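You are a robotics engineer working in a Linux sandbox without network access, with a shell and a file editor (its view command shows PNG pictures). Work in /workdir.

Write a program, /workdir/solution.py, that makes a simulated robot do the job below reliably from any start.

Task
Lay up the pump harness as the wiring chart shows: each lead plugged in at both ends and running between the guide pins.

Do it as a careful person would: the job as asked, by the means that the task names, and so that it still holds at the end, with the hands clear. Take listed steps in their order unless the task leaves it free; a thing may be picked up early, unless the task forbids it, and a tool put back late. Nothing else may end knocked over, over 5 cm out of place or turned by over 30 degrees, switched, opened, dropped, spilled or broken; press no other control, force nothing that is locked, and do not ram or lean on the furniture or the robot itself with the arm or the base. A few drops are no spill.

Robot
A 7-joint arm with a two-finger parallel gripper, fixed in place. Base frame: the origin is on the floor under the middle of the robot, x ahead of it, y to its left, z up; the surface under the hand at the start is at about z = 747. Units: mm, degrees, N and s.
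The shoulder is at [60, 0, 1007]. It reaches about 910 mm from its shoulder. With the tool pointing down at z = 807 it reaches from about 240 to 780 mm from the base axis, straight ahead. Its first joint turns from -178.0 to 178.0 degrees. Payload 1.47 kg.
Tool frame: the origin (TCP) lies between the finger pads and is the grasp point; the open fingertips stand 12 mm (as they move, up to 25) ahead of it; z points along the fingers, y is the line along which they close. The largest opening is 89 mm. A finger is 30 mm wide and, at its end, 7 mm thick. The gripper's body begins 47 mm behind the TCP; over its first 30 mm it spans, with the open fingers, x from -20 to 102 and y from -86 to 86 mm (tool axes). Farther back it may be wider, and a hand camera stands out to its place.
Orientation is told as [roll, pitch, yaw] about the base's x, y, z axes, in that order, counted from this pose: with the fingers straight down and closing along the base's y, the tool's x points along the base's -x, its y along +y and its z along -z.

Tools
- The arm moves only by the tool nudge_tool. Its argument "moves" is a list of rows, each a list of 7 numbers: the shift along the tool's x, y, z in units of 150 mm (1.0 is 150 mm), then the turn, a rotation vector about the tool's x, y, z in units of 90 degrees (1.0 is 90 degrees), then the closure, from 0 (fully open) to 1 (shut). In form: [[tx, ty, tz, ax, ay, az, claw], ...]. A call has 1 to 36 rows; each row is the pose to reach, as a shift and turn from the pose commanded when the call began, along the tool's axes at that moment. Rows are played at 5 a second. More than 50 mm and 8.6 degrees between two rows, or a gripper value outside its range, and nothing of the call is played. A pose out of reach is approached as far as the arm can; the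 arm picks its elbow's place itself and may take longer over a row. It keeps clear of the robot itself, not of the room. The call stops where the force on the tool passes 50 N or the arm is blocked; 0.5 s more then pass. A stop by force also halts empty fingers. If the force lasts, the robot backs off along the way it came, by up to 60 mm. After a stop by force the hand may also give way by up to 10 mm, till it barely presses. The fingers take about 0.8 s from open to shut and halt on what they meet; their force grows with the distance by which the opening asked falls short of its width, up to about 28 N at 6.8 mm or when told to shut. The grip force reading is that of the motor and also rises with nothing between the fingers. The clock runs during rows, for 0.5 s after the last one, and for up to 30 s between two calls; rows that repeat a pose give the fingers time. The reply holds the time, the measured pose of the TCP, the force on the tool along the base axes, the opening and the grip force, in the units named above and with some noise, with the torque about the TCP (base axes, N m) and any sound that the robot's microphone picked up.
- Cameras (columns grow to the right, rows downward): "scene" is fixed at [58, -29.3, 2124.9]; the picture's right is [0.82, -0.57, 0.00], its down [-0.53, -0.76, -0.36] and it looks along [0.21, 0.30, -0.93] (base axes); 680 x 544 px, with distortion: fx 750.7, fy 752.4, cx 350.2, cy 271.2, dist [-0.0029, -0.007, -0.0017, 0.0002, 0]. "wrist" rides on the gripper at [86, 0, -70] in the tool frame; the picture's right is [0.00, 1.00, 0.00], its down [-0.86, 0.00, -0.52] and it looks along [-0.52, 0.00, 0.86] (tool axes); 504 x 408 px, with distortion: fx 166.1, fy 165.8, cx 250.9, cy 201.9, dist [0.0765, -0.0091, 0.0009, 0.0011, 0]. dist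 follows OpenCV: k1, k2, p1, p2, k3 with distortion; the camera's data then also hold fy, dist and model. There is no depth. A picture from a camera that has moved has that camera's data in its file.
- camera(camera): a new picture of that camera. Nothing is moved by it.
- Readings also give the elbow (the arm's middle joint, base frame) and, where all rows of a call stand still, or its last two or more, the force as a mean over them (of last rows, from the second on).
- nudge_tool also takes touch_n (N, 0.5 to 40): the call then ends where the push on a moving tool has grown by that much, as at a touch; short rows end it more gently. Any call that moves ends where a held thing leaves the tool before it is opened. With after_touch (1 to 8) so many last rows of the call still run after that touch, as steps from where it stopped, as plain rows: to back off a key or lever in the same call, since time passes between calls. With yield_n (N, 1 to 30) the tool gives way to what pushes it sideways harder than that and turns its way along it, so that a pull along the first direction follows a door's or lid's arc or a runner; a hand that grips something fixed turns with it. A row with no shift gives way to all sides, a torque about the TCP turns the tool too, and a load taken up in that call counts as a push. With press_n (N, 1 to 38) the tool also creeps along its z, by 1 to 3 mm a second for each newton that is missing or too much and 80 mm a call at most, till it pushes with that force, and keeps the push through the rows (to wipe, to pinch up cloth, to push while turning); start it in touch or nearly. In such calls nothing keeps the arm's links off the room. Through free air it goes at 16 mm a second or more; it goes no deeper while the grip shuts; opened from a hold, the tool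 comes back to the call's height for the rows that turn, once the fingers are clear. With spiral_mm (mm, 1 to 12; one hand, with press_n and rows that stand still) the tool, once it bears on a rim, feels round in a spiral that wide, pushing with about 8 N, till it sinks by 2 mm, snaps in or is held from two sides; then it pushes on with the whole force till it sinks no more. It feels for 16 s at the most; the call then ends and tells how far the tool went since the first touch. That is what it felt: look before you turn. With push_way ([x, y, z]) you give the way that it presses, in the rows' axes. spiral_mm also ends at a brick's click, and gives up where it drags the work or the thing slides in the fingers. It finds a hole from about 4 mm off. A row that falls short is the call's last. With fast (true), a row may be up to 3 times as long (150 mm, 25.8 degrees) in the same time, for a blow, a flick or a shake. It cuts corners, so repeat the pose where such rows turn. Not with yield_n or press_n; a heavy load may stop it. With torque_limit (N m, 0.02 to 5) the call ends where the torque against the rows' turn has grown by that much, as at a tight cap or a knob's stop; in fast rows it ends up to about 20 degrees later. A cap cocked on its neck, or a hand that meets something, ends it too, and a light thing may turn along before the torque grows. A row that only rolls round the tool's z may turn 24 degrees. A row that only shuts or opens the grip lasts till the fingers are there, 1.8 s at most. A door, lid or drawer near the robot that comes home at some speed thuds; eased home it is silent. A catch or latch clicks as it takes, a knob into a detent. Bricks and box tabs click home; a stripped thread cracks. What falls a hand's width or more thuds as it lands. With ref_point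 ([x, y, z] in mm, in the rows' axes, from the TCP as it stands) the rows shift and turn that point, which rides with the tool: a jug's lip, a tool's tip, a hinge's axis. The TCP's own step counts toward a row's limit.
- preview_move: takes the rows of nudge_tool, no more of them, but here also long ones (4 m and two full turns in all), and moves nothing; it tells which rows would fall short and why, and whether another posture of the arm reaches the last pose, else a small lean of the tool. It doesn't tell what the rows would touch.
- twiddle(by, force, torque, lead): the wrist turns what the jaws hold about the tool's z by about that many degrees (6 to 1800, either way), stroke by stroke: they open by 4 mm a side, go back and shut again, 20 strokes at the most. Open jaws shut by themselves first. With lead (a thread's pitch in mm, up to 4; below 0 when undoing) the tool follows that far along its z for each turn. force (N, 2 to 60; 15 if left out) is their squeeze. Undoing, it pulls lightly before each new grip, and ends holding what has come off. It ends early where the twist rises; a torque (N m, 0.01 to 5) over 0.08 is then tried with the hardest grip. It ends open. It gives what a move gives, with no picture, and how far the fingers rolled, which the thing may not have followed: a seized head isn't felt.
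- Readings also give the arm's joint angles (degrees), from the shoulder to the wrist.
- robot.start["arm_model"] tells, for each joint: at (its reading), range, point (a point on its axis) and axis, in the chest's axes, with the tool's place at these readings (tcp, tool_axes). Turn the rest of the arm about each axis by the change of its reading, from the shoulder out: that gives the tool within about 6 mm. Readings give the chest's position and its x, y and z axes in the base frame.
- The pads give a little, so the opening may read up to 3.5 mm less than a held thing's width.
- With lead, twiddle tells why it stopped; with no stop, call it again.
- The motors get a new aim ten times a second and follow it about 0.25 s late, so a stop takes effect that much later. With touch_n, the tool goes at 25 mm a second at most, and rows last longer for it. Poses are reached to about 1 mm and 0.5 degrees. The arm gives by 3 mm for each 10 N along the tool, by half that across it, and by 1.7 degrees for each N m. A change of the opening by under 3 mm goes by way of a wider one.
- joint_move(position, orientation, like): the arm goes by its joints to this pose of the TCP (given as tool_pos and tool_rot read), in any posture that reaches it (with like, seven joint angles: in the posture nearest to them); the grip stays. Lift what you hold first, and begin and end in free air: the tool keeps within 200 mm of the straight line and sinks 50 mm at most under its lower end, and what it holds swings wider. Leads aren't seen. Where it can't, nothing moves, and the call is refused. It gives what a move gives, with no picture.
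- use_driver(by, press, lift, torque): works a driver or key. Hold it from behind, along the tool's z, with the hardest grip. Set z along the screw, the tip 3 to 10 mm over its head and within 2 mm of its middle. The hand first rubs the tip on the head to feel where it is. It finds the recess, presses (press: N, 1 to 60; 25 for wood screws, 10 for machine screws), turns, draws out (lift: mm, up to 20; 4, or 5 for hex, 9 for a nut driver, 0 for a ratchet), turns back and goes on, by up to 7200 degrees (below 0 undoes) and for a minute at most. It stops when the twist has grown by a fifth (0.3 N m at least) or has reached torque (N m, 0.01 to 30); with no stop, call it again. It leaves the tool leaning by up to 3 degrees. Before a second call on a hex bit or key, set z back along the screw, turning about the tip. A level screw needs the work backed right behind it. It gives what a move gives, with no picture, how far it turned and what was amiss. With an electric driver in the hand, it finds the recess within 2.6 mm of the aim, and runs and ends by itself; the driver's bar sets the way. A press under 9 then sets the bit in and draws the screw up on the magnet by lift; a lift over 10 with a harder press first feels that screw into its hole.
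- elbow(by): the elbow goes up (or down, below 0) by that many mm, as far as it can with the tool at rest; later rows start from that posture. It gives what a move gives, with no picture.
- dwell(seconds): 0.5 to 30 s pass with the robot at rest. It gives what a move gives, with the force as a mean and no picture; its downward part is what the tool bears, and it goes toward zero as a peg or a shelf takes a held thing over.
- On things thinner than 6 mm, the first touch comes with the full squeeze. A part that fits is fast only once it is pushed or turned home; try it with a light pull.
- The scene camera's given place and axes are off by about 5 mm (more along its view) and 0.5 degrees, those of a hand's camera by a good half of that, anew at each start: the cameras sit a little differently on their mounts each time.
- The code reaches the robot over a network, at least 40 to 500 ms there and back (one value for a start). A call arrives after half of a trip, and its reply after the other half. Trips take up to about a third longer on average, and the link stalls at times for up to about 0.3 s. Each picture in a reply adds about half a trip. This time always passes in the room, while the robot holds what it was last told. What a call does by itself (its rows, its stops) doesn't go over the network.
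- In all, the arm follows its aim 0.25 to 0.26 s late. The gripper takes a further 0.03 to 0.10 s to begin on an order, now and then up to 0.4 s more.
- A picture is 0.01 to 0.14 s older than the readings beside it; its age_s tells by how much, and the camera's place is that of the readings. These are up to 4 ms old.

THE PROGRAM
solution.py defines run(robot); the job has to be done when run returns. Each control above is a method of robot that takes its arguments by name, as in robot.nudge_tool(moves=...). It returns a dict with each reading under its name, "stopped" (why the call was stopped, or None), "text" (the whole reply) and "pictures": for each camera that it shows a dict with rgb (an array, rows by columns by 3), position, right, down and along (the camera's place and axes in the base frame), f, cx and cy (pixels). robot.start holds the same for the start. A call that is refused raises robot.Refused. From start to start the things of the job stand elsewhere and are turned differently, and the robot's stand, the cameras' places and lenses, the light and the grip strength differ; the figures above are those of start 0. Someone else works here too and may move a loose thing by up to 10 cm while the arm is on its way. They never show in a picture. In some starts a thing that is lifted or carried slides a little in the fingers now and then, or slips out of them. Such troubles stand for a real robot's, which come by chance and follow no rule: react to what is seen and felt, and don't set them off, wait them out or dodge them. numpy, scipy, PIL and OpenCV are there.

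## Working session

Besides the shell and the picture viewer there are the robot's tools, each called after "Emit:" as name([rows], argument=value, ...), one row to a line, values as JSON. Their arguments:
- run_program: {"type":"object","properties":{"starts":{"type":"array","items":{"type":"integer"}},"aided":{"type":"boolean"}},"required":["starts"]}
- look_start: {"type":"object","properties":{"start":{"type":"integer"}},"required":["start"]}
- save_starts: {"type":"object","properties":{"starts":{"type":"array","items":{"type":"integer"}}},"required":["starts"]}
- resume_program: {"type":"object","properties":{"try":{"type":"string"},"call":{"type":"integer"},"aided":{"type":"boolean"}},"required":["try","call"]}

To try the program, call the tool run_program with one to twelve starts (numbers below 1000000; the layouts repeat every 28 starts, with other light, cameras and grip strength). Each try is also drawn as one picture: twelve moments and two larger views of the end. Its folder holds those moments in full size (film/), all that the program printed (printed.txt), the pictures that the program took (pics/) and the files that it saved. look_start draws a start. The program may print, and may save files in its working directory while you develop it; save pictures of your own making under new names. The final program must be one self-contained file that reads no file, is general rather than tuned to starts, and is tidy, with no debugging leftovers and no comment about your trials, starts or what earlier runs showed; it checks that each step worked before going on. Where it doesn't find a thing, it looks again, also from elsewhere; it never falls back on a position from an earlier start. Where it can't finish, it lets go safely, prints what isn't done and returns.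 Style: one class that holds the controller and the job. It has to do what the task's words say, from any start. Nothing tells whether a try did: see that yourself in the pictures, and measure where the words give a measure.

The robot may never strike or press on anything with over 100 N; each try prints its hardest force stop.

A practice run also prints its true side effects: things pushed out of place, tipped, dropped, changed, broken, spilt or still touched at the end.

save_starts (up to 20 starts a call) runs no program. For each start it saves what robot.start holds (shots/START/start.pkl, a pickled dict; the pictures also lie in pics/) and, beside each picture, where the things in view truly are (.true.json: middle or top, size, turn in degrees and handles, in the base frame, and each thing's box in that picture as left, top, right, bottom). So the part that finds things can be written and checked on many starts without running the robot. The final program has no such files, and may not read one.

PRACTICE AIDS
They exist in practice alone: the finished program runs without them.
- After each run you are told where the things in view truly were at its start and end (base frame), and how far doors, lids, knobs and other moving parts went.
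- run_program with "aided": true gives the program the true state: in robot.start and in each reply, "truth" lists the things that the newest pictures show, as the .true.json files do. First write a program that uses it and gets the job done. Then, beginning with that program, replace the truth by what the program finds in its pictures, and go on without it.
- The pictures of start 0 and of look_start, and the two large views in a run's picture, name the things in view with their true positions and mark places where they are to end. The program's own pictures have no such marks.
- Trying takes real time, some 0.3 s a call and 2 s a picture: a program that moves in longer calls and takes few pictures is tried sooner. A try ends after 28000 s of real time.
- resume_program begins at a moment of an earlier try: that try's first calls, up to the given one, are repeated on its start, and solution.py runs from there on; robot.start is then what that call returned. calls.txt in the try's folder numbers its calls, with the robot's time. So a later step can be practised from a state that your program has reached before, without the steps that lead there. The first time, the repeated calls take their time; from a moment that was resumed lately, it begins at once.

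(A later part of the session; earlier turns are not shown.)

```bash
cd /workdir && ls && wc -l src/*.py solution.py && cat src/p5_job.py
```

```text
__pycache__
bd.sh
cs.py
dv.py
e1.py
e2.py
e3.py
e4.py
e5.py
e6.py
e7.py
ev.sh
kin.py
lg.sh
lib0.py
lib1.py
log.txt
m1.py
mk.sh
mock.py
ms.py
pics
pp.py
pr.sh
runs
shots
solution.py
src
src_v1
src_v2
src_v3
start0
t1.py
t10.py
t11.py
t12.py
t13.py
t14.py
t2.py
t3.py
t4.py
t5.py
t6.py
t7.py
t8.py
t9.py
tile.py
unit.py
v
vw.py
zoom.py
    63 src/dev.py
   161 src/p1_base.py
    96 src/p2_board.py
   110 src/p3_plug.py
   135 src/p4_cable.py
   699 src/p5_job.py
  1264 solution.py
  2528 total
# ---------------------------------------------------------------- hand poses

# The fingertips' place; the heading of the camera's side; the fingers' swing toward that side, and to the left.
Pose = namedtuple("Pose", "tip heading tilt roll", defaults=[0.0])

SHOULDER = np.array([60.0, 0.0, 1007.0])
WRIST = 272.0              # from the wrist's centre to the fingertips
LEAN = 5.0                 # a plug is held this far off square, to keep the wrist off the table later
JAWS = 26.0                # the opening with which the hand travels and looks
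CRUISE_W = 150.0
BACK_OFF = 25.0            # a plug comes down this far outside its socket
HANG_W = 410.0             # a lead held by one plug at this height hangs clear of the table


def hand_axes(pose):
    return turn("z", pose.heading) @ turn("x", pose.roll) @ turn("y", -pose.tilt) @ np.diag([1.0, -1.0, -1.0])


def shifted(pose, shift):
    return pose._replace(tip=pose.tip + shift)


def at_height(pose, z):
    return pose._replace(tip=np.r_[pose.tip[:2], z])


def plug_grip(centre, heading, pitch, depth):
    """The hand pose that holds a plug whose cable leaves it with this heading and pitch, reaching `depth` past its axis."""
    return Pose(centre + 5.5 * along(heading, pitch) - depth * along(heading, pitch + 90), heading, pitch - LEAN)


def wrist_of(pose):
    return pose.tip - WRIST * hand_axes(pose)[:, 2] - SHOULDER


def within_reach(pose, folded=0.0):
    """Whether the wrist lies comfortably between the arm's `folded` and stretched lengths."""
    wrist, fingers = wrist_of(pose), hand_axes(pose)[:, 2]
    axial = wrist @ fingers
    return np.hypot(*wrist[:2]) > 175 and folded < np.hypot(axial, np.linalg.norm(wrist - axial * fingers) - 76) < 634


def reachable(pose):
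    """The pose, moved toward or away from the robot as far as it takes to reach it with ease."""
    outward = unit(wrist_of(pose) * [1, 1, 0])
    poses = (shifted(pose, sign * size * outward) for size in range(0, 300, 10) for sign in (1, -1))
    return next((moved for moved in poses if within_reach(moved, 215)), pose)


def leant(board, pose, tilts=(0,)):
    """The pose, with the hand leant as little as it takes to reach it and to keep off the chart behind the board."""
    def serves(pose):
        corners = to_board(board, pose.tip + grid([-20, 102], [-90, 90], [-72]).reshape(-1, 3) @ hand_axes(pose).T)
        return within_reach(pose) and (corners[:, 0] < 207 + .35 * corners[:, 2]).all()

    leans = sorted(grid(tilts, np.arange(-30, 31, 2.0)).reshape(-1, 2), key=np.linalg.norm)
    poses = [pose._replace(tilt=pose.tilt + tilt, roll=roll) for tilt, roll in leans]
    return next(filter(serves, poses), None) or next(filter(within_reach, poses), pose)


def clearance(board, pose, plugged, margin):
    """How far the fingers, 18 mm apart and grown by `margin`, stay above the ground, the pins and these sockets' plugs."""
    x, y = grid(np.linspace(-15 - margin, 15 + margin, 13), np.linspace(-56, 56, 57)).reshape(-1, 2).T
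    z = -np.interp(abs(y) - margin, [16, 17, 20, 21, 26, 40, 55], [0, 10, 14, 40, 49, 61, 66])
    points = to_board(board, pose.tip + np.c_[x, y, z] @ hand_axes(pose).T)
    tall = (abs(points[:, 0]) < 19) & (abs(points[:, 1]) < 4)
    for name in plugged:
        tall |= np.hypot(*(points - SOCKETS[name])[:, :2].T) < 7
    return (points[:, 2] - np.where(tall, PIN_TOP_W, ground(points))).min()


def unwound(heading, place):
    """The heading within half a turn of straight outward, where the wrist's last joint has room."""
    outward = heading_of(place - SHOULDER)
    return outward + wrap(heading - outward)


def plain_posture(model, pose):
    """The joint angles with which the arm reaches a pose with its elbow straight up."""
    goal = hand_axes(pose)

    def miss(joints):
        tcp, axes = np.array(model["tcp"], float), np.transpose(model["tool_axes"])
        for point, axis, angle in list(zip(model["point"], model["axis"], joints - model["at"]))[::-1]:
            spin = Rotation.from_rotvec(angle * unit(axis), degrees=True).as_matrix()
            tcp, axes = point + spin @ (tcp - point), spin @ axes
        return np.r_[tcp + SHOULDER * UP + FINGERTIP * axes[:, 2] - pose.tip, 200 * (axes - goal).ravel(), 10 * joints[2]]

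    bearing = heading_of(wrist_of(pose))
    limits = np.transpose(model["range"])
    guess = np.clip([bearing, 10, 0, 110, 0, 60, bearing - unwound(pose.heading, pose.tip)], limits[0] + 1, limits[1] - 1)
    return optimize.least_squares(miss, guess, bounds=limits, max_nfev=40).x


def way_between(start, end, stride):
    """Steps (tcp, axes) from one pose to another, bowed outward where the wrist would pass near the shoulder."""
    radii = [np.hypot(*wrist_of(pose)[:2]) for pose in (start, end)]
    steps, effort = [], [0.0]
    for share in np.linspace(0, 1, 241):
        pose = Pose(*(a + share * (b - a) for a, b in zip(start, end)))
        outward = wrist_of(pose) * [1, 1, 0]
        least = min(230, radii[0] + share * (radii[1] - radii[0]))
        axes = hand_axes(pose)
        tcp = pose.tip + unit(outward) * max(least - np.linalg.norm(outward), 0) - FINGERTIP * axes[:, 2]
        if steps:
            angle = np.linalg.norm(np.subtract(end[1:], start[1:])) / 240
            effort.append(effort[-1] + max(np.linalg.norm(tcp - steps[-1][0]) / stride, angle / 6))
        steps.append((tcp, axes))
    marks = np.linspace(0, effort[-1], int(effort[-1]) + 2)[1:-1]
    return [steps[k] for k in np.searchsorted(effort, marks)] + steps[-1:]


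# ---------------------------------------------------------------- the job

class HarnessJob:
    """Controls the arm and lays up the harness.  A step that fails its check raises RuntimeError."""

    def __init__(self, robot):
        self.robot = robot
        self.claw = 0.0
        self.board = None
        self.fix = np.zeros(6)          # the measured error of the hand camera's mounting
        self.home = set()               # sockets into which a plug has snapped
        self.laid = set()               # leads last seen to run between the pins
        self.side = {}                  # the side of the board (+1 or -1 in v) where each lead was seen
        self.depth = 0.0                # how far the fingertips reach past the axis of the held plug
        self.heard = set()              # "snap" as a plug goes home, "pop" as one is pulled out
        self.surveys = 0
        self.reply = robot.start
        self.note(robot.start, adopt=True)

    # ------------------------------------------------------------ moving

    def note(self, reply, adopt):
        """Keep a reply; with `adopt`, further rows count from the measured pose."""
        if reply is not self.reply:
            self.heard |= {sound for sound in ("snap", "pop") if re.search(rf"heard:.*\b{sound}\b", reply["text"])}
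        self.reply = reply
        if adopt:
            self.tcp = np.array(reply["tool_pos"], float)
            self.axes = turn("xyz", reply["tool_rot"]) @ TOOL_DOWN

    def pose(self):
        tip = self.tcp + FINGERTIP * self.axes[:, 2]
        heading, roll = unwound(heading_of(self.axes[:, 1]) + 90, tip), -pitch_of(self.axes[:, 1])
        ahead, _, up = self.axes[:, 2] @ turn("z", heading) @ turn("x", roll)
        return Pose(tip, heading, heading_of([-up, ahead]), roll)

    def play(self, steps, **options):
        """Run through (tcp, axes) steps; returns why the arm stopped, or None."""
        for first in range(0, len(steps), 36):
            part = steps[first:first + 36]
            rows = [[*(self.axes.T @ (tcp - self.tcp) / 150).tolist(),
                     *(Rotation.from_matrix(self.axes.T @ axes).as_rotvec(degrees=True) / 90).tolist(), self.claw]
                    for tcp, axes in part]
            try:
                reply = self.robot.nudge_tool(moves=rows, **options)
            except self.robot.Refused as refusal:
                return str(refusal)
            self.tcp, self.axes = part[-1]
            astray = np.linalg.norm(self.tcp - reply["tool_pos"]) > 6
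            short = "out of reach" in reply["text"]
            self.note(reply, adopt=bool(reply["stopped"]) or "press_n" in options or astray or short)
            if reply["stopped"] or (short and astray):
                return reply["stopped"] or "out of reach"
        return None

    def steps_through(self, poses, stride):
        steps, last = [], self.pose()
        for pose in poses:
            pose = pose._replace(heading=unwound(pose.heading, pose.tip))
            steps += way_between(last, pose, stride)
            last = pose
        return steps

    def jump(self, pose):
        """Go to a pose by the joints, ending with the elbow up; returns whether the arm could."""
        axes = hand_axes(pose)
        try:
            reply = self.robot.joint_move(
                position=(pose.tip - FINGERTIP * axes[:, 2]).tolist(),
                orientation=Rotation.from_matrix(axes @ TOOL_DOWN).as_euler("xyz", degrees=True).tolist(),
                like=plain_posture(self.robot.start["arm_model"], pose).tolist())
        except self.robot.Refused:
            return False
        self.note(reply, adopt=True)
        if reply["stopped"]:
            raise RuntimeError(f"the arm was stopped ({reply['stopped']})")
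        return True

    def move(self, *poses, stride=36.0):
        """Go through these poses in free air; high up, an elbow that has drifted sideways is set right on the way."""
        steps = self.steps_through(poses, stride)
        steps += steps[-1:]
        size = -(-len(steps) // (1 + len(steps) // 15))
        for first in range(0, len(steps), size):
            swivel, bend = self.reply["joint angles"][2:4]
            if abs(swivel) > 30 and bend < 162 and self.pose().tip[2] > SOCKET_Z + CRUISE_W - 30:
                self.jump(self.pose())
            stopped = self.play(steps[first:first + size])
            if stopped:
                raise RuntimeError(f"the arm was stopped ({stopped})")

    def feel(self, *poses, limit=5.0, stride=5.0):
        """Go through these poses slowly, ending at a touch; returns how far short of the last one it ended."""
        self.note(self.reply, adopt=True)
        self.play(self.steps_through(poses, stride), touch_n=limit)
        return float(np.linalg.norm(self.pose().tip - poses[-1].tip))

    def travel(self, pose, stride=36.0):
        """Go to a pose by way of a height that clears the board and its leads."""
        now = self.pose()
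        height = max(self.board.origin[2] + CRUISE_W, min(now.tip[2], pose.tip[2]))
        self.move(*(at_height(p, height) for p in (now, pose) if p.tip[2] < height - 1), pose, stride=stride)

    def face(self, bearing, heading):
        """Bring the hand to rest high over the table, in this direction from the robot."""
        pose = Pose(SHOULDER * [1, 1, 0] + 330 * along(bearing) + 1085 * UP, heading, 0.0)
        if not self.jump(pose):
            self.play(self.steps_through([pose], 30))

    def grip(self, opening):
        """Set the fingers; returns the opening that they reach."""
        claw = float(1 - opening / 89)
        if claw != self.claw:
            self.claw = claw
            self.play([(self.tcp, self.axes)] * 2)
        return self.reply["opening"]

    def on_board(self, u, v, w, heading, tilt=0.0):
        return Pose(to_base(self.board, [u, v, w]), self.board.yaw + heading, tilt)

    def rise(self, height):
        self.move(reachable(shifted(self.pose(), height * UP)), stride=16)

    def put_down(self):
        """Lower what the fingers hold, let go and rise."""
        now = self.pose()
        over_board = (abs(to_board(self.board, now.tip)[:2]) < [135, 195]).all()
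        self.feel(at_height(now, self.board.origin[2] + (PIN_TOP_W + 10 if over_board else TABLE_W + 5)), limit=4)
        self.grip(18)
        self.rise(70)
        self.grip(JAWS)

    def withdraw(self):
        """Let go, draw the fingers out backward and come to rest clear of everything."""
        self.note(self.reply, adopt=True)
        self.grip(max(self.reply["opening"], 18))
        now = self.pose()
        if now.tip[2] < self.board.origin[2] + CRUISE_W - 5:
            back = shifted(now, -35 * self.axes[:, 2])
            self.play(self.steps_through([back, reachable(at_height(back, self.board.origin[2] + CRUISE_W))], 15))
        self.grip(JAWS)
        self.face(heading_of(self.board.origin - SHOULDER), self.board.yaw)

    # ------------------------------------------------------------ looking

    def picture(self):
        picture = self.robot.camera(camera="wrist")["pictures"]["wrist"]
        return corrected(make_view(picture, self.reply["opening"]), self.fix)

    def look_from(self, u, v, w, heading, tilt):
        """A picture with the camera at this place over the board, or as near to it as the arm reaches."""
        pose = self.on_board(u, v, w, heading, tilt)
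        self.travel(reachable(shifted(pose, hand_axes(pose) @ ([0, 0, FINGERTIP] - CAMERA))))
        return self.picture()

    def survey(self, middle=0.0):
        """Pictures from above the corners and the centre of the bench around v = `middle`, each time a little different."""
        self.surveys += 1
        sway = (-15, 0, 15)[self.surveys % 3]
        v = (105 + sway) * (np.sign(to_board(self.board, self.tcp)[1] - middle) or 1)
        return [self.look_from(u, middle + v, w, 0, tilt) for u, v, w, tilt in
                ((-50 + sway, v, 250, 28), (125, v, 250, 10), (45 - sway, 0, 235, 16), (125, -v, 250, 10), (-50 + sway, -v, 250, 28))]

    def look_along(self, middle):
        """Three pictures of the bench around v = `middle`."""
        step = 90 * (np.sign(middle - to_board(self.board, self.tcp)[1]) or 1)
        return [self.look_from(-35, middle + v, 245, 0, tilt) for v, tilt in ((-step, 2), (0, 22), (step, 2))]

    def find_board(self):
        """Find the board, then measure it and the hand camera's mounting from the socket holes."""
        pictures = self.robot.start["pictures"]
        views = [make_view(pictures["scene"]), make_view(pictures["wrist"], self.reply["opening"])]
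        self.grip(JAWS)
        self.move(at_height(self.pose(), 1100))
        for bearing in (20, -25, 65, -70, 110, None):
            score, board = max(map(spot_board, views), key=lambda found: found[0])
            if score > .33:
                break
            if bearing is None:
                raise RuntimeError("the board was not found")
< truncated lines 353-480 >
...(Pose(place - 70 * along(heading), heading, 50.0), self.board.origin[2] + HANG_W)
                     for heading in headings]
            return next(filter(within_reach, poses), reachable(poses[0]))

        if not self.jump(hanging_over(mate)):
            self.move(hanging_over(mate), stride=24)
        self.debug_hang()
        self.move(hanging_over(spot), stride=14)
        self.debug_hang()
        self.note(self.robot.dwell(seconds=2), adopt=False)
        self.debug_hang()
        self.move(shifted(hanging_over(spot), -60 * UP), stride=12)
        self.debug_hang()
        self.move(over, stride=20)
        self.debug_hang()

    def lift_over(self, name, other):
        """Bring the held plug above socket `name`, lifting its cable over what stands on the board."""
        start = at_height(self.pose(), self.board.origin[2] + CRUISE_W - 15)._replace(roll=0.0)
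        over = at_height(self.socket_pose(name, 0), start.tip[2])._replace(tilt=20.0)
        if other in self.home:
            inward = to_base(self.board, SOCKETS[other]) - start.tip
            start = shifted(start, unit(inward * [1, 1, 0]) * max(np.hypot(*inward[:2]) - 320, 0))
            span = np.linalg.norm(SOCKETS[name] - SOCKETS[other])
            over = at_height(over, self.board.origin[2] + SEATED_W + np.sqrt(max(350 ** 2 - span ** 2, 140 ** 2)))
        self.move(reachable(start), reachable(over), stride=28)

    def lay_out(self, spot, heading):
        """Set the held plug down on a spot, its cable leaving with this heading."""
        pose = leant(self.board, plug_grip(spot + 25 * UP, heading, 0, self.depth))
        self.travel(shifted(pose, 130 * UP + 70 * along(heading)), stride=24)
        self.feel(pose, limit=4, stride=10)
        self.put_down()

    def push_home(self, name, spiral):
        """From beside the socket, set the held plug on its hole and press it in."""
        hover = self.socket_pose(name, 14.5)
        if self.feel(self.socket_pose(name, 16.5, BACK_OFF), self.socket_pose(name, 16.5)) > 4:
            return
        self.feel(hover)
        self.play([(self.tcp, self.axes)] * 3, press_n=20, spiral_mm=spiral, push_way=(-self.axes[2]).tolist())
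        if "snap" not in self.heard and self.holds_plug() and self.pose().tip[2] < hover.tip[2] - 8:
            self.feel(shifted(self.pose(), -7 * UP), limit=22, stride=1)

    def leave_socket(self, name):
        self.grip(20)
        self.move(self.socket_pose(name, 9, 40), stride=15)
        self.grip(JAWS)

    def press_in(self, name):
        """Grip whatever plug stands in this socket and press it fully home; notes whether there is one."""
        self.depth = 7.0
        self.travel(self.socket_pose(name, 9, 40))
        self.grip(22)
        self.feel(self.socket_pose(name, 6))
        self.grip(0)
        self.home.discard(name)
        if self.reply["opening"] > 10.3 and self.feel(self.socket_pose(name, -14), limit=22, stride=1) > 5:
            self.home.add(name)
        self.leave_socket(name)

    def plug_in(self, name):
        """Insert the held plug from above its socket; returns whether it snapped home."""
        self.move(self.socket_pose(name, 75, BACK_OFF), self.socket_pose(name, 50, BACK_OFF), stride=28)
        for spiral in (5, 9):
            if not self.holds_plug():
                raise RuntimeError("the plug slipped from the fingers")
            self.heard.discard("snap")
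            self.push_home(name, spiral)
            if "snap" in self.heard:
                self.home.add(name)
                self.leave_socket(name)
                return True
            self.debug_snap()
            if not self.holds_plug():
                self.leave_socket(name)
                self.press_in(name)
                return name in self.home
            self.move(shifted(self.pose(), 20 * UP), self.socket_pose(name, 40, BACK_OFF), stride=8)
        return False

    def take_cable(self, path, places, cables, price):
        """Grip a cable at the best of these places on its course: (index, 180 if the hand faces back along it, else 0)."""
        choices = []
        for awkward, k, heading, pitch in holds_on(path, places, cables):
            place = path[k, :3]
            turned = 180 * (abs(wrap(self.board.yaw + heading - heading_of(to_base(self.board, place) - SHOULDER))) > 115)
            room = place[2] - ground(place)
            pose = self.on_board(*place[:2], place[2] - min(room, 6), heading + turned,
                                 float(np.clip(-pitch if turned else pitch, -20, 20) * ramp(room, 4, 12)))
            pose = leant(self.board, pose, np.arange(-20, 31, 5.0))
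            blocked = max(-clearance(self.board, pose, self.home, 4), 0)
            choices.append((awkward + 3 * blocked + price(k, heading), k, turned, pose))
        if not choices:
            raise RuntimeError("no stretch of the cable shows well enough to grip")
        cost, k, turned, pose = min(choices)
        self.debug_log("GRASP", 2 * len(path), 2 * k, path[k].round(1), "h", round(pose.heading - self.board.yaw), "t", round(pose.tilt), "r", pose.roll, "cost", round(cost, 1))
        self.travel(shifted(pose, -40 * hand_axes(pose)[:, 2]))
        self.grip(18)
        self.feel(pose)
        if not 1 < self.grip(0) < 5.5:
            raise RuntimeError("the fingers did not close on the cable alone")
        return k, turned

    def tease_out(self, colour, plugs, spot, heading, reach):
        """Move a plug that cannot be gripped toward a clear spot, by its cable, taken about `reach` from it."""
        anchors = [SOCKETS[name] + UP * BOOT_TOP_W for name in WIRING[colour] if name in self.home]
        ends = [to_board(self.board, plug.centre + 23 * along(plug.heading, plug.pitch)) for plug in plugs[:1]] + anchors
        if not ends:
            raise RuntimeError("the lead was not found")
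        middle = np.mean(ends, axis=0)[1] if plugs else -.6 * anchors[0][1]
        found = carve(self.survey(middle), self.board, middle)
        path = trace(*found[colour], *ends)
        if path is None:
            raise RuntimeError("the cable could not be followed")
        path, hidden = (path, 0) if plugs else (path[::-1], max(LEAD_LENGTH - 2 * len(path), 0))
        others = [cells[support > .8][::3] for other, (cells, support) in found.items() if other != colour]
        self.debug_log("TEASE", reach, hidden)
        k, turned = self.take_cable(path, range(11, 110, 2), others, lambda k, _: abs(hidden + 2 * k - reach) / 8)
        tail = hidden + 2 * k

        def slack(pose):
            """The pose, drawn in toward the plug that is home as far as the cable asks."""
            for anchor in anchors:
                offset = pose.tip - to_base(self.board, anchor)
                pose = shifted(pose, -offset * max(1 - max(LEAD_LENGTH - tail - 45, 80) / np.linalg.norm(offset), 0))
            return reachable(pose)

        lifted = shifted(self.pose(), (tail + 70) * UP)._replace(roll=0.0)
        hanging = at_height(Pose(spot, heading + turned, 0.0), lifted.tip[2])
        toward = unit((to_base(self.board, anchors[0] if anchors else [0, 0, 0]) - spot) * [1, 1, 0])
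        trailing = at_height(shifted(hanging, (tail + 23) * toward), self.board.origin[2] + PIN_TOP_W + 15)
        self.feel(*map(slack, (lifted, hanging, trailing)), limit=4, stride=10)
        self.put_down()

    def bring(self, colour, plug, mate, views):
        """Take a plug and carry it to above its socket; returns that socket and the lead's other one.

        The first plug goes to the far row, which draws the lead across the board."""
        v, mate_v = to_board(self.board, [plug.centre, mate.centre])[:, 1]
        across = abs(mate_v - v) > 200 and v * np.sign(mate_v - v) < 175
        empty = self.empty_sockets(colour)
        if len(empty) == 2:
            self.side[colour] = 1 if (mate_v - v if across else v) > 0 else -1
        name = empty[-1 if self.side.get(colour, 1) > 0 else 0]
        other = WIRING[colour].replace(name, "")
        self.take(plug)
        if len(empty) == 2 and not across:
            self.drape(name, mate.centre, self.free_spot(views, colour, other, name, 420)[0])
        else:
            self.lift_over(name, other)
        return name, other

    def empty_sockets(self, colour):
        return [name for name in WIRING[colour] if name not in self.home]

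    def connect(self, colour):
        """Plug in whichever ends of the lead are loose."""
        tried, reaches, laid_out = [], cycle((30, 110, 60, 170)), 0
        for _ in range(10):
            empty = self.empty_sockets(colour)
            if not empty or laid_out > 2:
                return
            try:
                plugs, views = self.seek_plugs(colour, len(empty))
                fresh = [plug for plug in plugs if all(np.linalg.norm(plug.centre - old.centre) > 12 for old in tried)]
                if not fresh:
                    name = empty[0 if self.side.get(colour, 1) > 0 else -1]
                    spot = self.free_spot(views, colour, name, WIRING[colour].replace(name, ""))
                    stuck, tried = [old for old in tried if old.fit > .5][-1:], []
                    self.tease_out(colour, stuck if plugs else [], *spot, next(reaches))
                    continue
                plug = min(fresh, key=lambda plug: 8 * crowding(views, colour, plug.centre, plug.heading)
                           + np.linalg.norm(plug.centre - self.board.origin) / 300)
                mate = next((other for other in plugs if other is not plug), plug)
                plug = self.measure_plug(colour, plug)
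                tried.append(plug)
                if plug.fit < .5:
                    continue
                name, other = self.bring(colour, plug, mate, views)
                tried = []

                # A lead that lay curled is laid out straight first, so that no twist is plugged in with it.
                way = to_base(self.board, SOCKETS[other]) - plug.centre
                curled = other in self.home and (abs(wrap(plug.heading - heading_of(way))) > 75 or np.linalg.norm(way) < 200)
                if (curled and not laid_out) or (not self.plug_in(name) and self.holds_plug()):
                    self.debug_log("LAYOUT", curled)
                    laid_out += 1
                    self.lay_out(*self.free_spot(views, colour, name, other))
            except RuntimeError as error:
                print(f"{colour}: {error}")
                self.debug_snap()
                self.withdraw()

    # ------------------------------------------------------------ laying in

    def courses(self):
        """Check that the plugs are still home; trace every lead that has both in, from its numbered socket on."""
        views = self.survey()
        popped = "pop" in self.heard
        self.heard.discard("pop")
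        for colour, names in WIRING.items():
            for name in sorted(self.home & set(names)):
                centres = to_base(self.board, SOCKETS[name] + np.outer(SEATED_W + np.arange(-2, 9, 2), UP))
                fit = plug_fit(views, colour, centres, np.tile(UP, (len(centres), 1))).max()
                if popped or fit < .12:
                    self.debug_log("PRESS", name, popped, fit)
                    self.press_in(name)
        found = carve(views, self.board, 0)
        paths = {colour: trace(*found[colour], *(SOCKETS[name] + UP * BOOT_TOP_W for name in names))
                 for colour, names in WIRING.items() if self.home >= set(names)}
        self.debug_paths(paths)
        return paths

    def lay_in(self, colour, paths, bias):
        """Take the cable beside the point that is to lie in the guide, `bias` past its middle, and lower it between the pins."""
        path = paths[colour]
        first, second = (np.linalg.norm(SOCKETS[name]) for name in WIRING[colour])
        middle = len(path) + (first - second) / 2 + bias
        others = [course[:, :3] for other, course in paths.items() if other != colour and course is not None]
        self.debug_log("LAY", colour, round(middle))
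        k, turned = self.take_cable(path, range(int(middle / 2) - 36, int(middle / 2) + 37), others,
                                    lambda k, heading: abs(abs(2 * k - middle) - 22) / 6 + abs(wrap(heading + 90)) / 60)
        v, heading = np.copysign(np.clip(abs(middle - 2 * k), 22, 36), middle - 2 * k), turned - 90
        now = self.pose()
        over = self.on_board(0, v, PIN_TOP_W + 15, heading)
        height = max(over.tip[2], now.tip[2] + 8)
        self.feel(reachable(at_height(now, height)), at_height(over, height), over, limit=4, stride=10)

        # Let go under the bend of the pin toward which the cable springs, or it may jump out through the neck.
        if self.feel(self.on_board(0, v, -12, heading), limit=4) < 25:
            self.feel(shifted(self.pose(), np.copysign(8, path[int(middle / 2), 0]) * along(self.board.yaw)), limit=4)
        self.debug_snap()
        self.grip(14)
        self.rise(70)
        self.grip(JAWS)

    def route(self, rounds, height):
        """Lay in leads until all that are plugged in are seen to pass between the pins below this height."""
        tries = Counter()
        for remaining in range(rounds, -1, -1):
            try:
                paths = self.courses()
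                self.laid = {colour for colour, path in paths.items() if in_guide(path, PIN_TOP_W - 5)}
                astray = [colour for colour, path in paths.items() if path is not None and not in_guide(path, height)]
                if not astray or not remaining:
                    return
                colour = min(astray, key=lambda colour: tries[colour])
                tries[colour] += 1
                self.lay_in(colour, paths, (0, 18, -18)[(tries[colour] - 1) % 3])
            except RuntimeError as error:
                print(error)
                self.withdraw()

    # ------------------------------------------------------------ the whole job

    def run(self):
        try:
            self.find_board()
            self.debug_log(self.board, self.fix.round(2))
            for _ in range(3):
                waiting = [colour for colour in WIRING if self.empty_sockets(colour)]
                while waiting:
                    begun = [colour for colour in waiting if self.home & set(WIRING[colour])]
                    colour = (begun or waiting)[0] if begun or len(waiting) == 1 else self.choose_lead(waiting)
                    waiting.remove(colour)
                    self.debug_log("LEAD", colour)
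                    self.connect(colour)
                    self.route(4, NECK_W + 4)
                self.route(6, NECK_W - 2)
                if len(self.laid) == len(WIRING):
                    break
            self.withdraw()
        except RuntimeError as error:
            print(error)
        print("home", "".join(sorted(self.home)), "laid", sorted(self.laid))


def run(robot):
    HarnessJob(robot).run()
```

```bash
cd /workdir && sed -n 270,410p src/p5_job.py
```

```text
        self.surveys += 1
        sway = (-15, 0, 15)[self.surveys % 3]
        v = (105 + sway) * (np.sign(to_board(self.board, self.tcp)[1] - middle) or 1)
        return [self.look_from(u, middle + v, w, 0, tilt) for u, v, w, tilt in
                ((-50 + sway, v, 250, 28), (125, v, 250, 10), (45 - sway, 0, 235, 16), (125, -v, 250, 10), (-50 + sway, -v, 250, 28))]

    def look_along(self, middle):
        """Three pictures of the bench around v = `middle`."""
        step = 90 * (np.sign(middle - to_board(self.board, self.tcp)[1]) or 1)
        return [self.look_from(-35, middle + v, 245, 0, tilt) for v, tilt in ((-step, 2), (0, 22), (step, 2))]

    def find_board(self):
        """Find the board, then measure it and the hand camera's mounting from the socket holes."""
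        pictures = self.robot.start["pictures"]
        views = [make_view(pictures["scene"]), make_view(pictures["wrist"], self.reply["opening"])]
        self.grip(JAWS)
        self.move(at_height(self.pose(), 1100))
        for bearing in (20, -25, 65, -70, 110, None):
            score, board = max(map(spot_board, views), key=lambda found: found[0])
            if score > .33:
                break
            if bearing is None:
                raise RuntimeError("the board was not found")
            self.face(bearing, bearing)
            views = [self.picture(), make_view(self.robot.camera(camera="scene")["pictures"]["scene"])]
        self.board = board
        self.face(heading_of(board.origin - SHOULDER), board.yaw)
        for rise in (0, -15, 15):
            views = [self.look_from(-20, 0, 230, 0, 22)]
            score, board = spot_board(views[0])
            if score > .33:
                self.board = board
            for side in (1, -1):
                views.append(self.look_from(-30, 100 * side, 180 + rise, 0, 25))
                views.append(self.look_from(-35, 280 * side, 150 + rise, -75 * side, 70))
                views.append(self.look_from(0, 165 * side, 180 + rise, -90 * side, 31))
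            board, fix, used = fit_board(views, self.board)
            if used >= 18:
                self.board, self.fix = board, fix
                return
        raise RuntimeError("the sockets could not be measured")

    def choose_lead(self, colours):
        """The lead to do next: one that lies on top, has clear plugs and is near the board."""
        sides = {self.side[colour] for colour in colours} if self.side.keys() >= set(colours) else {1, -1}
        costs = {colour: 100.0 for colour in colours}
        for side in sorted(sides, key=lambda side: -side * to_board(self.board, self.tcp)[1]):
            views = self.look_along(300 * side)
            over = sum((lies_across(view, self.board, side) for view in views), Counter())
            for colour in colours:
                plugs = [plug for plug in find_plugs(views, colour, self.board) if plug.fit > .55][:2]
                if plugs:
                    offset = np.mean([to_board(self.board, plug.centre)[1] for plug in plugs])
                    cost = (abs(offset) / 150 + 2 - len(plugs)
                            + sum(8 * crowding(views, colour, plug.centre, plug.heading) for plug in plugs)
                            + sum(4 * (over[other, colour] > over[colour, other] + 3) for other in colours))
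                    if cost < costs[colour]:
                        costs[colour], self.side[colour] = cost, 1 if offset > 0 else -1
            self.debug_log("OVER", over, costs)
        return min(colours, key=costs.get)

    def seek_plugs(self, colour, count):
        """The lead's loose plugs, as many as `count`, and the pictures taken to find them."""
        side = self.side.get(colour, 1)
        plugs, views = [], []
        for middle in (300 if count == 2 else 220, 30, 470, -220):
            views += self.look_along(side * middle)
            plugs = find_plugs(views[-3:], colour, self.board, plugs)[:count]
            self.debug_plug(colour, *plugs)
            if len(plugs) == count and plugs[-1].fit > .58:
                break
        return plugs, views

    def measure_plug(self, colour, plug):
        """Look closely from both sides and from right over the plug, ending there."""
        place = to_board(self.board, plug.centre)
        near_board = abs(place[0]) < 190 and abs(place[1]) < 270
        height = max(plug.centre[2] + 80, self.board.origin[2] + (85 if near_board else 0))
        above = reachable(leant(self.board, at_height(plug_grip(plug.centre, plug.heading, 15 if near_board else -5, 0), height)))
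        left = along(plug.heading + 90)
        asides = [shifted(above, side * 70 * left - 20 * along(plug.heading)) for side in (1, -1)]
        asides = [pose if max(abs(to_board(self.board, pose.tip)[:2]) - [120, 170]) > 0
                  else at_height(pose, max(height, self.board.origin[2] + 125)) for pose in asides]
        views = []
        for pose in [*(reachable(leant(self.board, pose)) for pose in asides), above]:
            (self.move if views else self.travel)(pose)
            views.append(self.picture())
        fits = []
        for heading in (plug.heading, plug.heading + 180):
            floor = self.board.origin[2] + ground(to_board(self.board, plug.centre - 18 * along(heading)))
            flat = refine_plug(views, colour, [*plug.centre, heading, 0], [3, 3, 0, 8, 0], floor)
            resting = refine_plug(views, colour, [*plug.centre, heading, plug.pitch], [3, 3, 0, 8, 14], floor)
            free = refine_plug(views, colour, [*plug.centre, heading, plug.pitch], [3, 3, 4, 8, 14])
            fits += [(flat.fit + .06, flat), (resting.fit + .03, resting), (free.fit, free)]
            best = max(fits, key=lambda entry: entry[0])[1]
            if best.fit > .78:
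                break
        self.debug_measure(colour, plug, len(views), best)
        return best

    # ------------------------------------------------------------ plugging in

    def holds_plug(self):
        return 10.3 < self.reply["opening"] < 13.5

    def take(self, plug):
        """Grip a loose plug across its body, as deeply as the ground allows, and lift it."""
        depth = min(clearance(self.board, plug_grip(plug.centre, plug.heading, plug.pitch, 0), self.home, .5) - .7, 7)
        if depth < 1.5 or not -25 < plug.pitch < 60:
            raise RuntimeError("the plug lies too awkwardly to grip")
        pose = leant(self.board, plug_grip(plug.centre, plug.heading, plug.pitch, depth))
        self.grip(18)
        turning = abs(wrap(self.pose().heading - pose.heading)) > 45
        (self.travel if turning else self.move)(shifted(pose, -45 * hand_axes(pose)[:, 2]))
        self.feel(pose)
        self.depth = (plug.centre - self.pose().tip) @ along(plug.heading, plug.pitch + 90)
        self.debug_log("DEPTH", round(depth, 1), round(self.depth, 1), pose.roll)
        if self.depth < .5:
            raise RuntimeError("the fingers met something beside the plug")
        self.grip(0)
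        if not self.holds_plug():
            raise RuntimeError("the fingers did not close on the plug alone")
        self.rise(100)

    def free_spot(self, views, colour, name, other, distance=392):
        """Where a plug can lie clear beyond socket `name`, its lead drawn out straight from `other`: (place, heading)."""
        lane = heading_of(SOCKETS[name] - SOCKETS[other])
        choices = []
        for swing in range(-24, 25, 3):
            place = SOCKETS[other] + distance * along(lane + swing) + (TABLE_W + 6) * UP
            spot, heading = to_base(self.board, place), self.board.yaw + lane + swing + 180
            if abs(place[0]) < 100:
                choices.append((abs(swing) / 12 + 10 * crowding(views, colour, spot, heading, 2), swing, spot, heading))
        self.debug_log("SPOT", [(round(c[0], 1), c[1]) for c in choices], to_board(self.board, min(choices)[2]).round())
        return min(choices)[2:]

    def socket_pose(self, name, lift, back=0.0):
        """The hand pose with the held plug `lift` above home and `back` outside it, swung toward the robot as reach asks."""
        side = np.sign(SOCKETS[name][1])
        centre = to_base(self.board, SOCKETS[name] + UP * SEATED_W)
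        poses = [plug_grip(centre, self.board.yaw - side * (90 - swing), 90, self.depth) for swing in range(6, 48, 2)]
```

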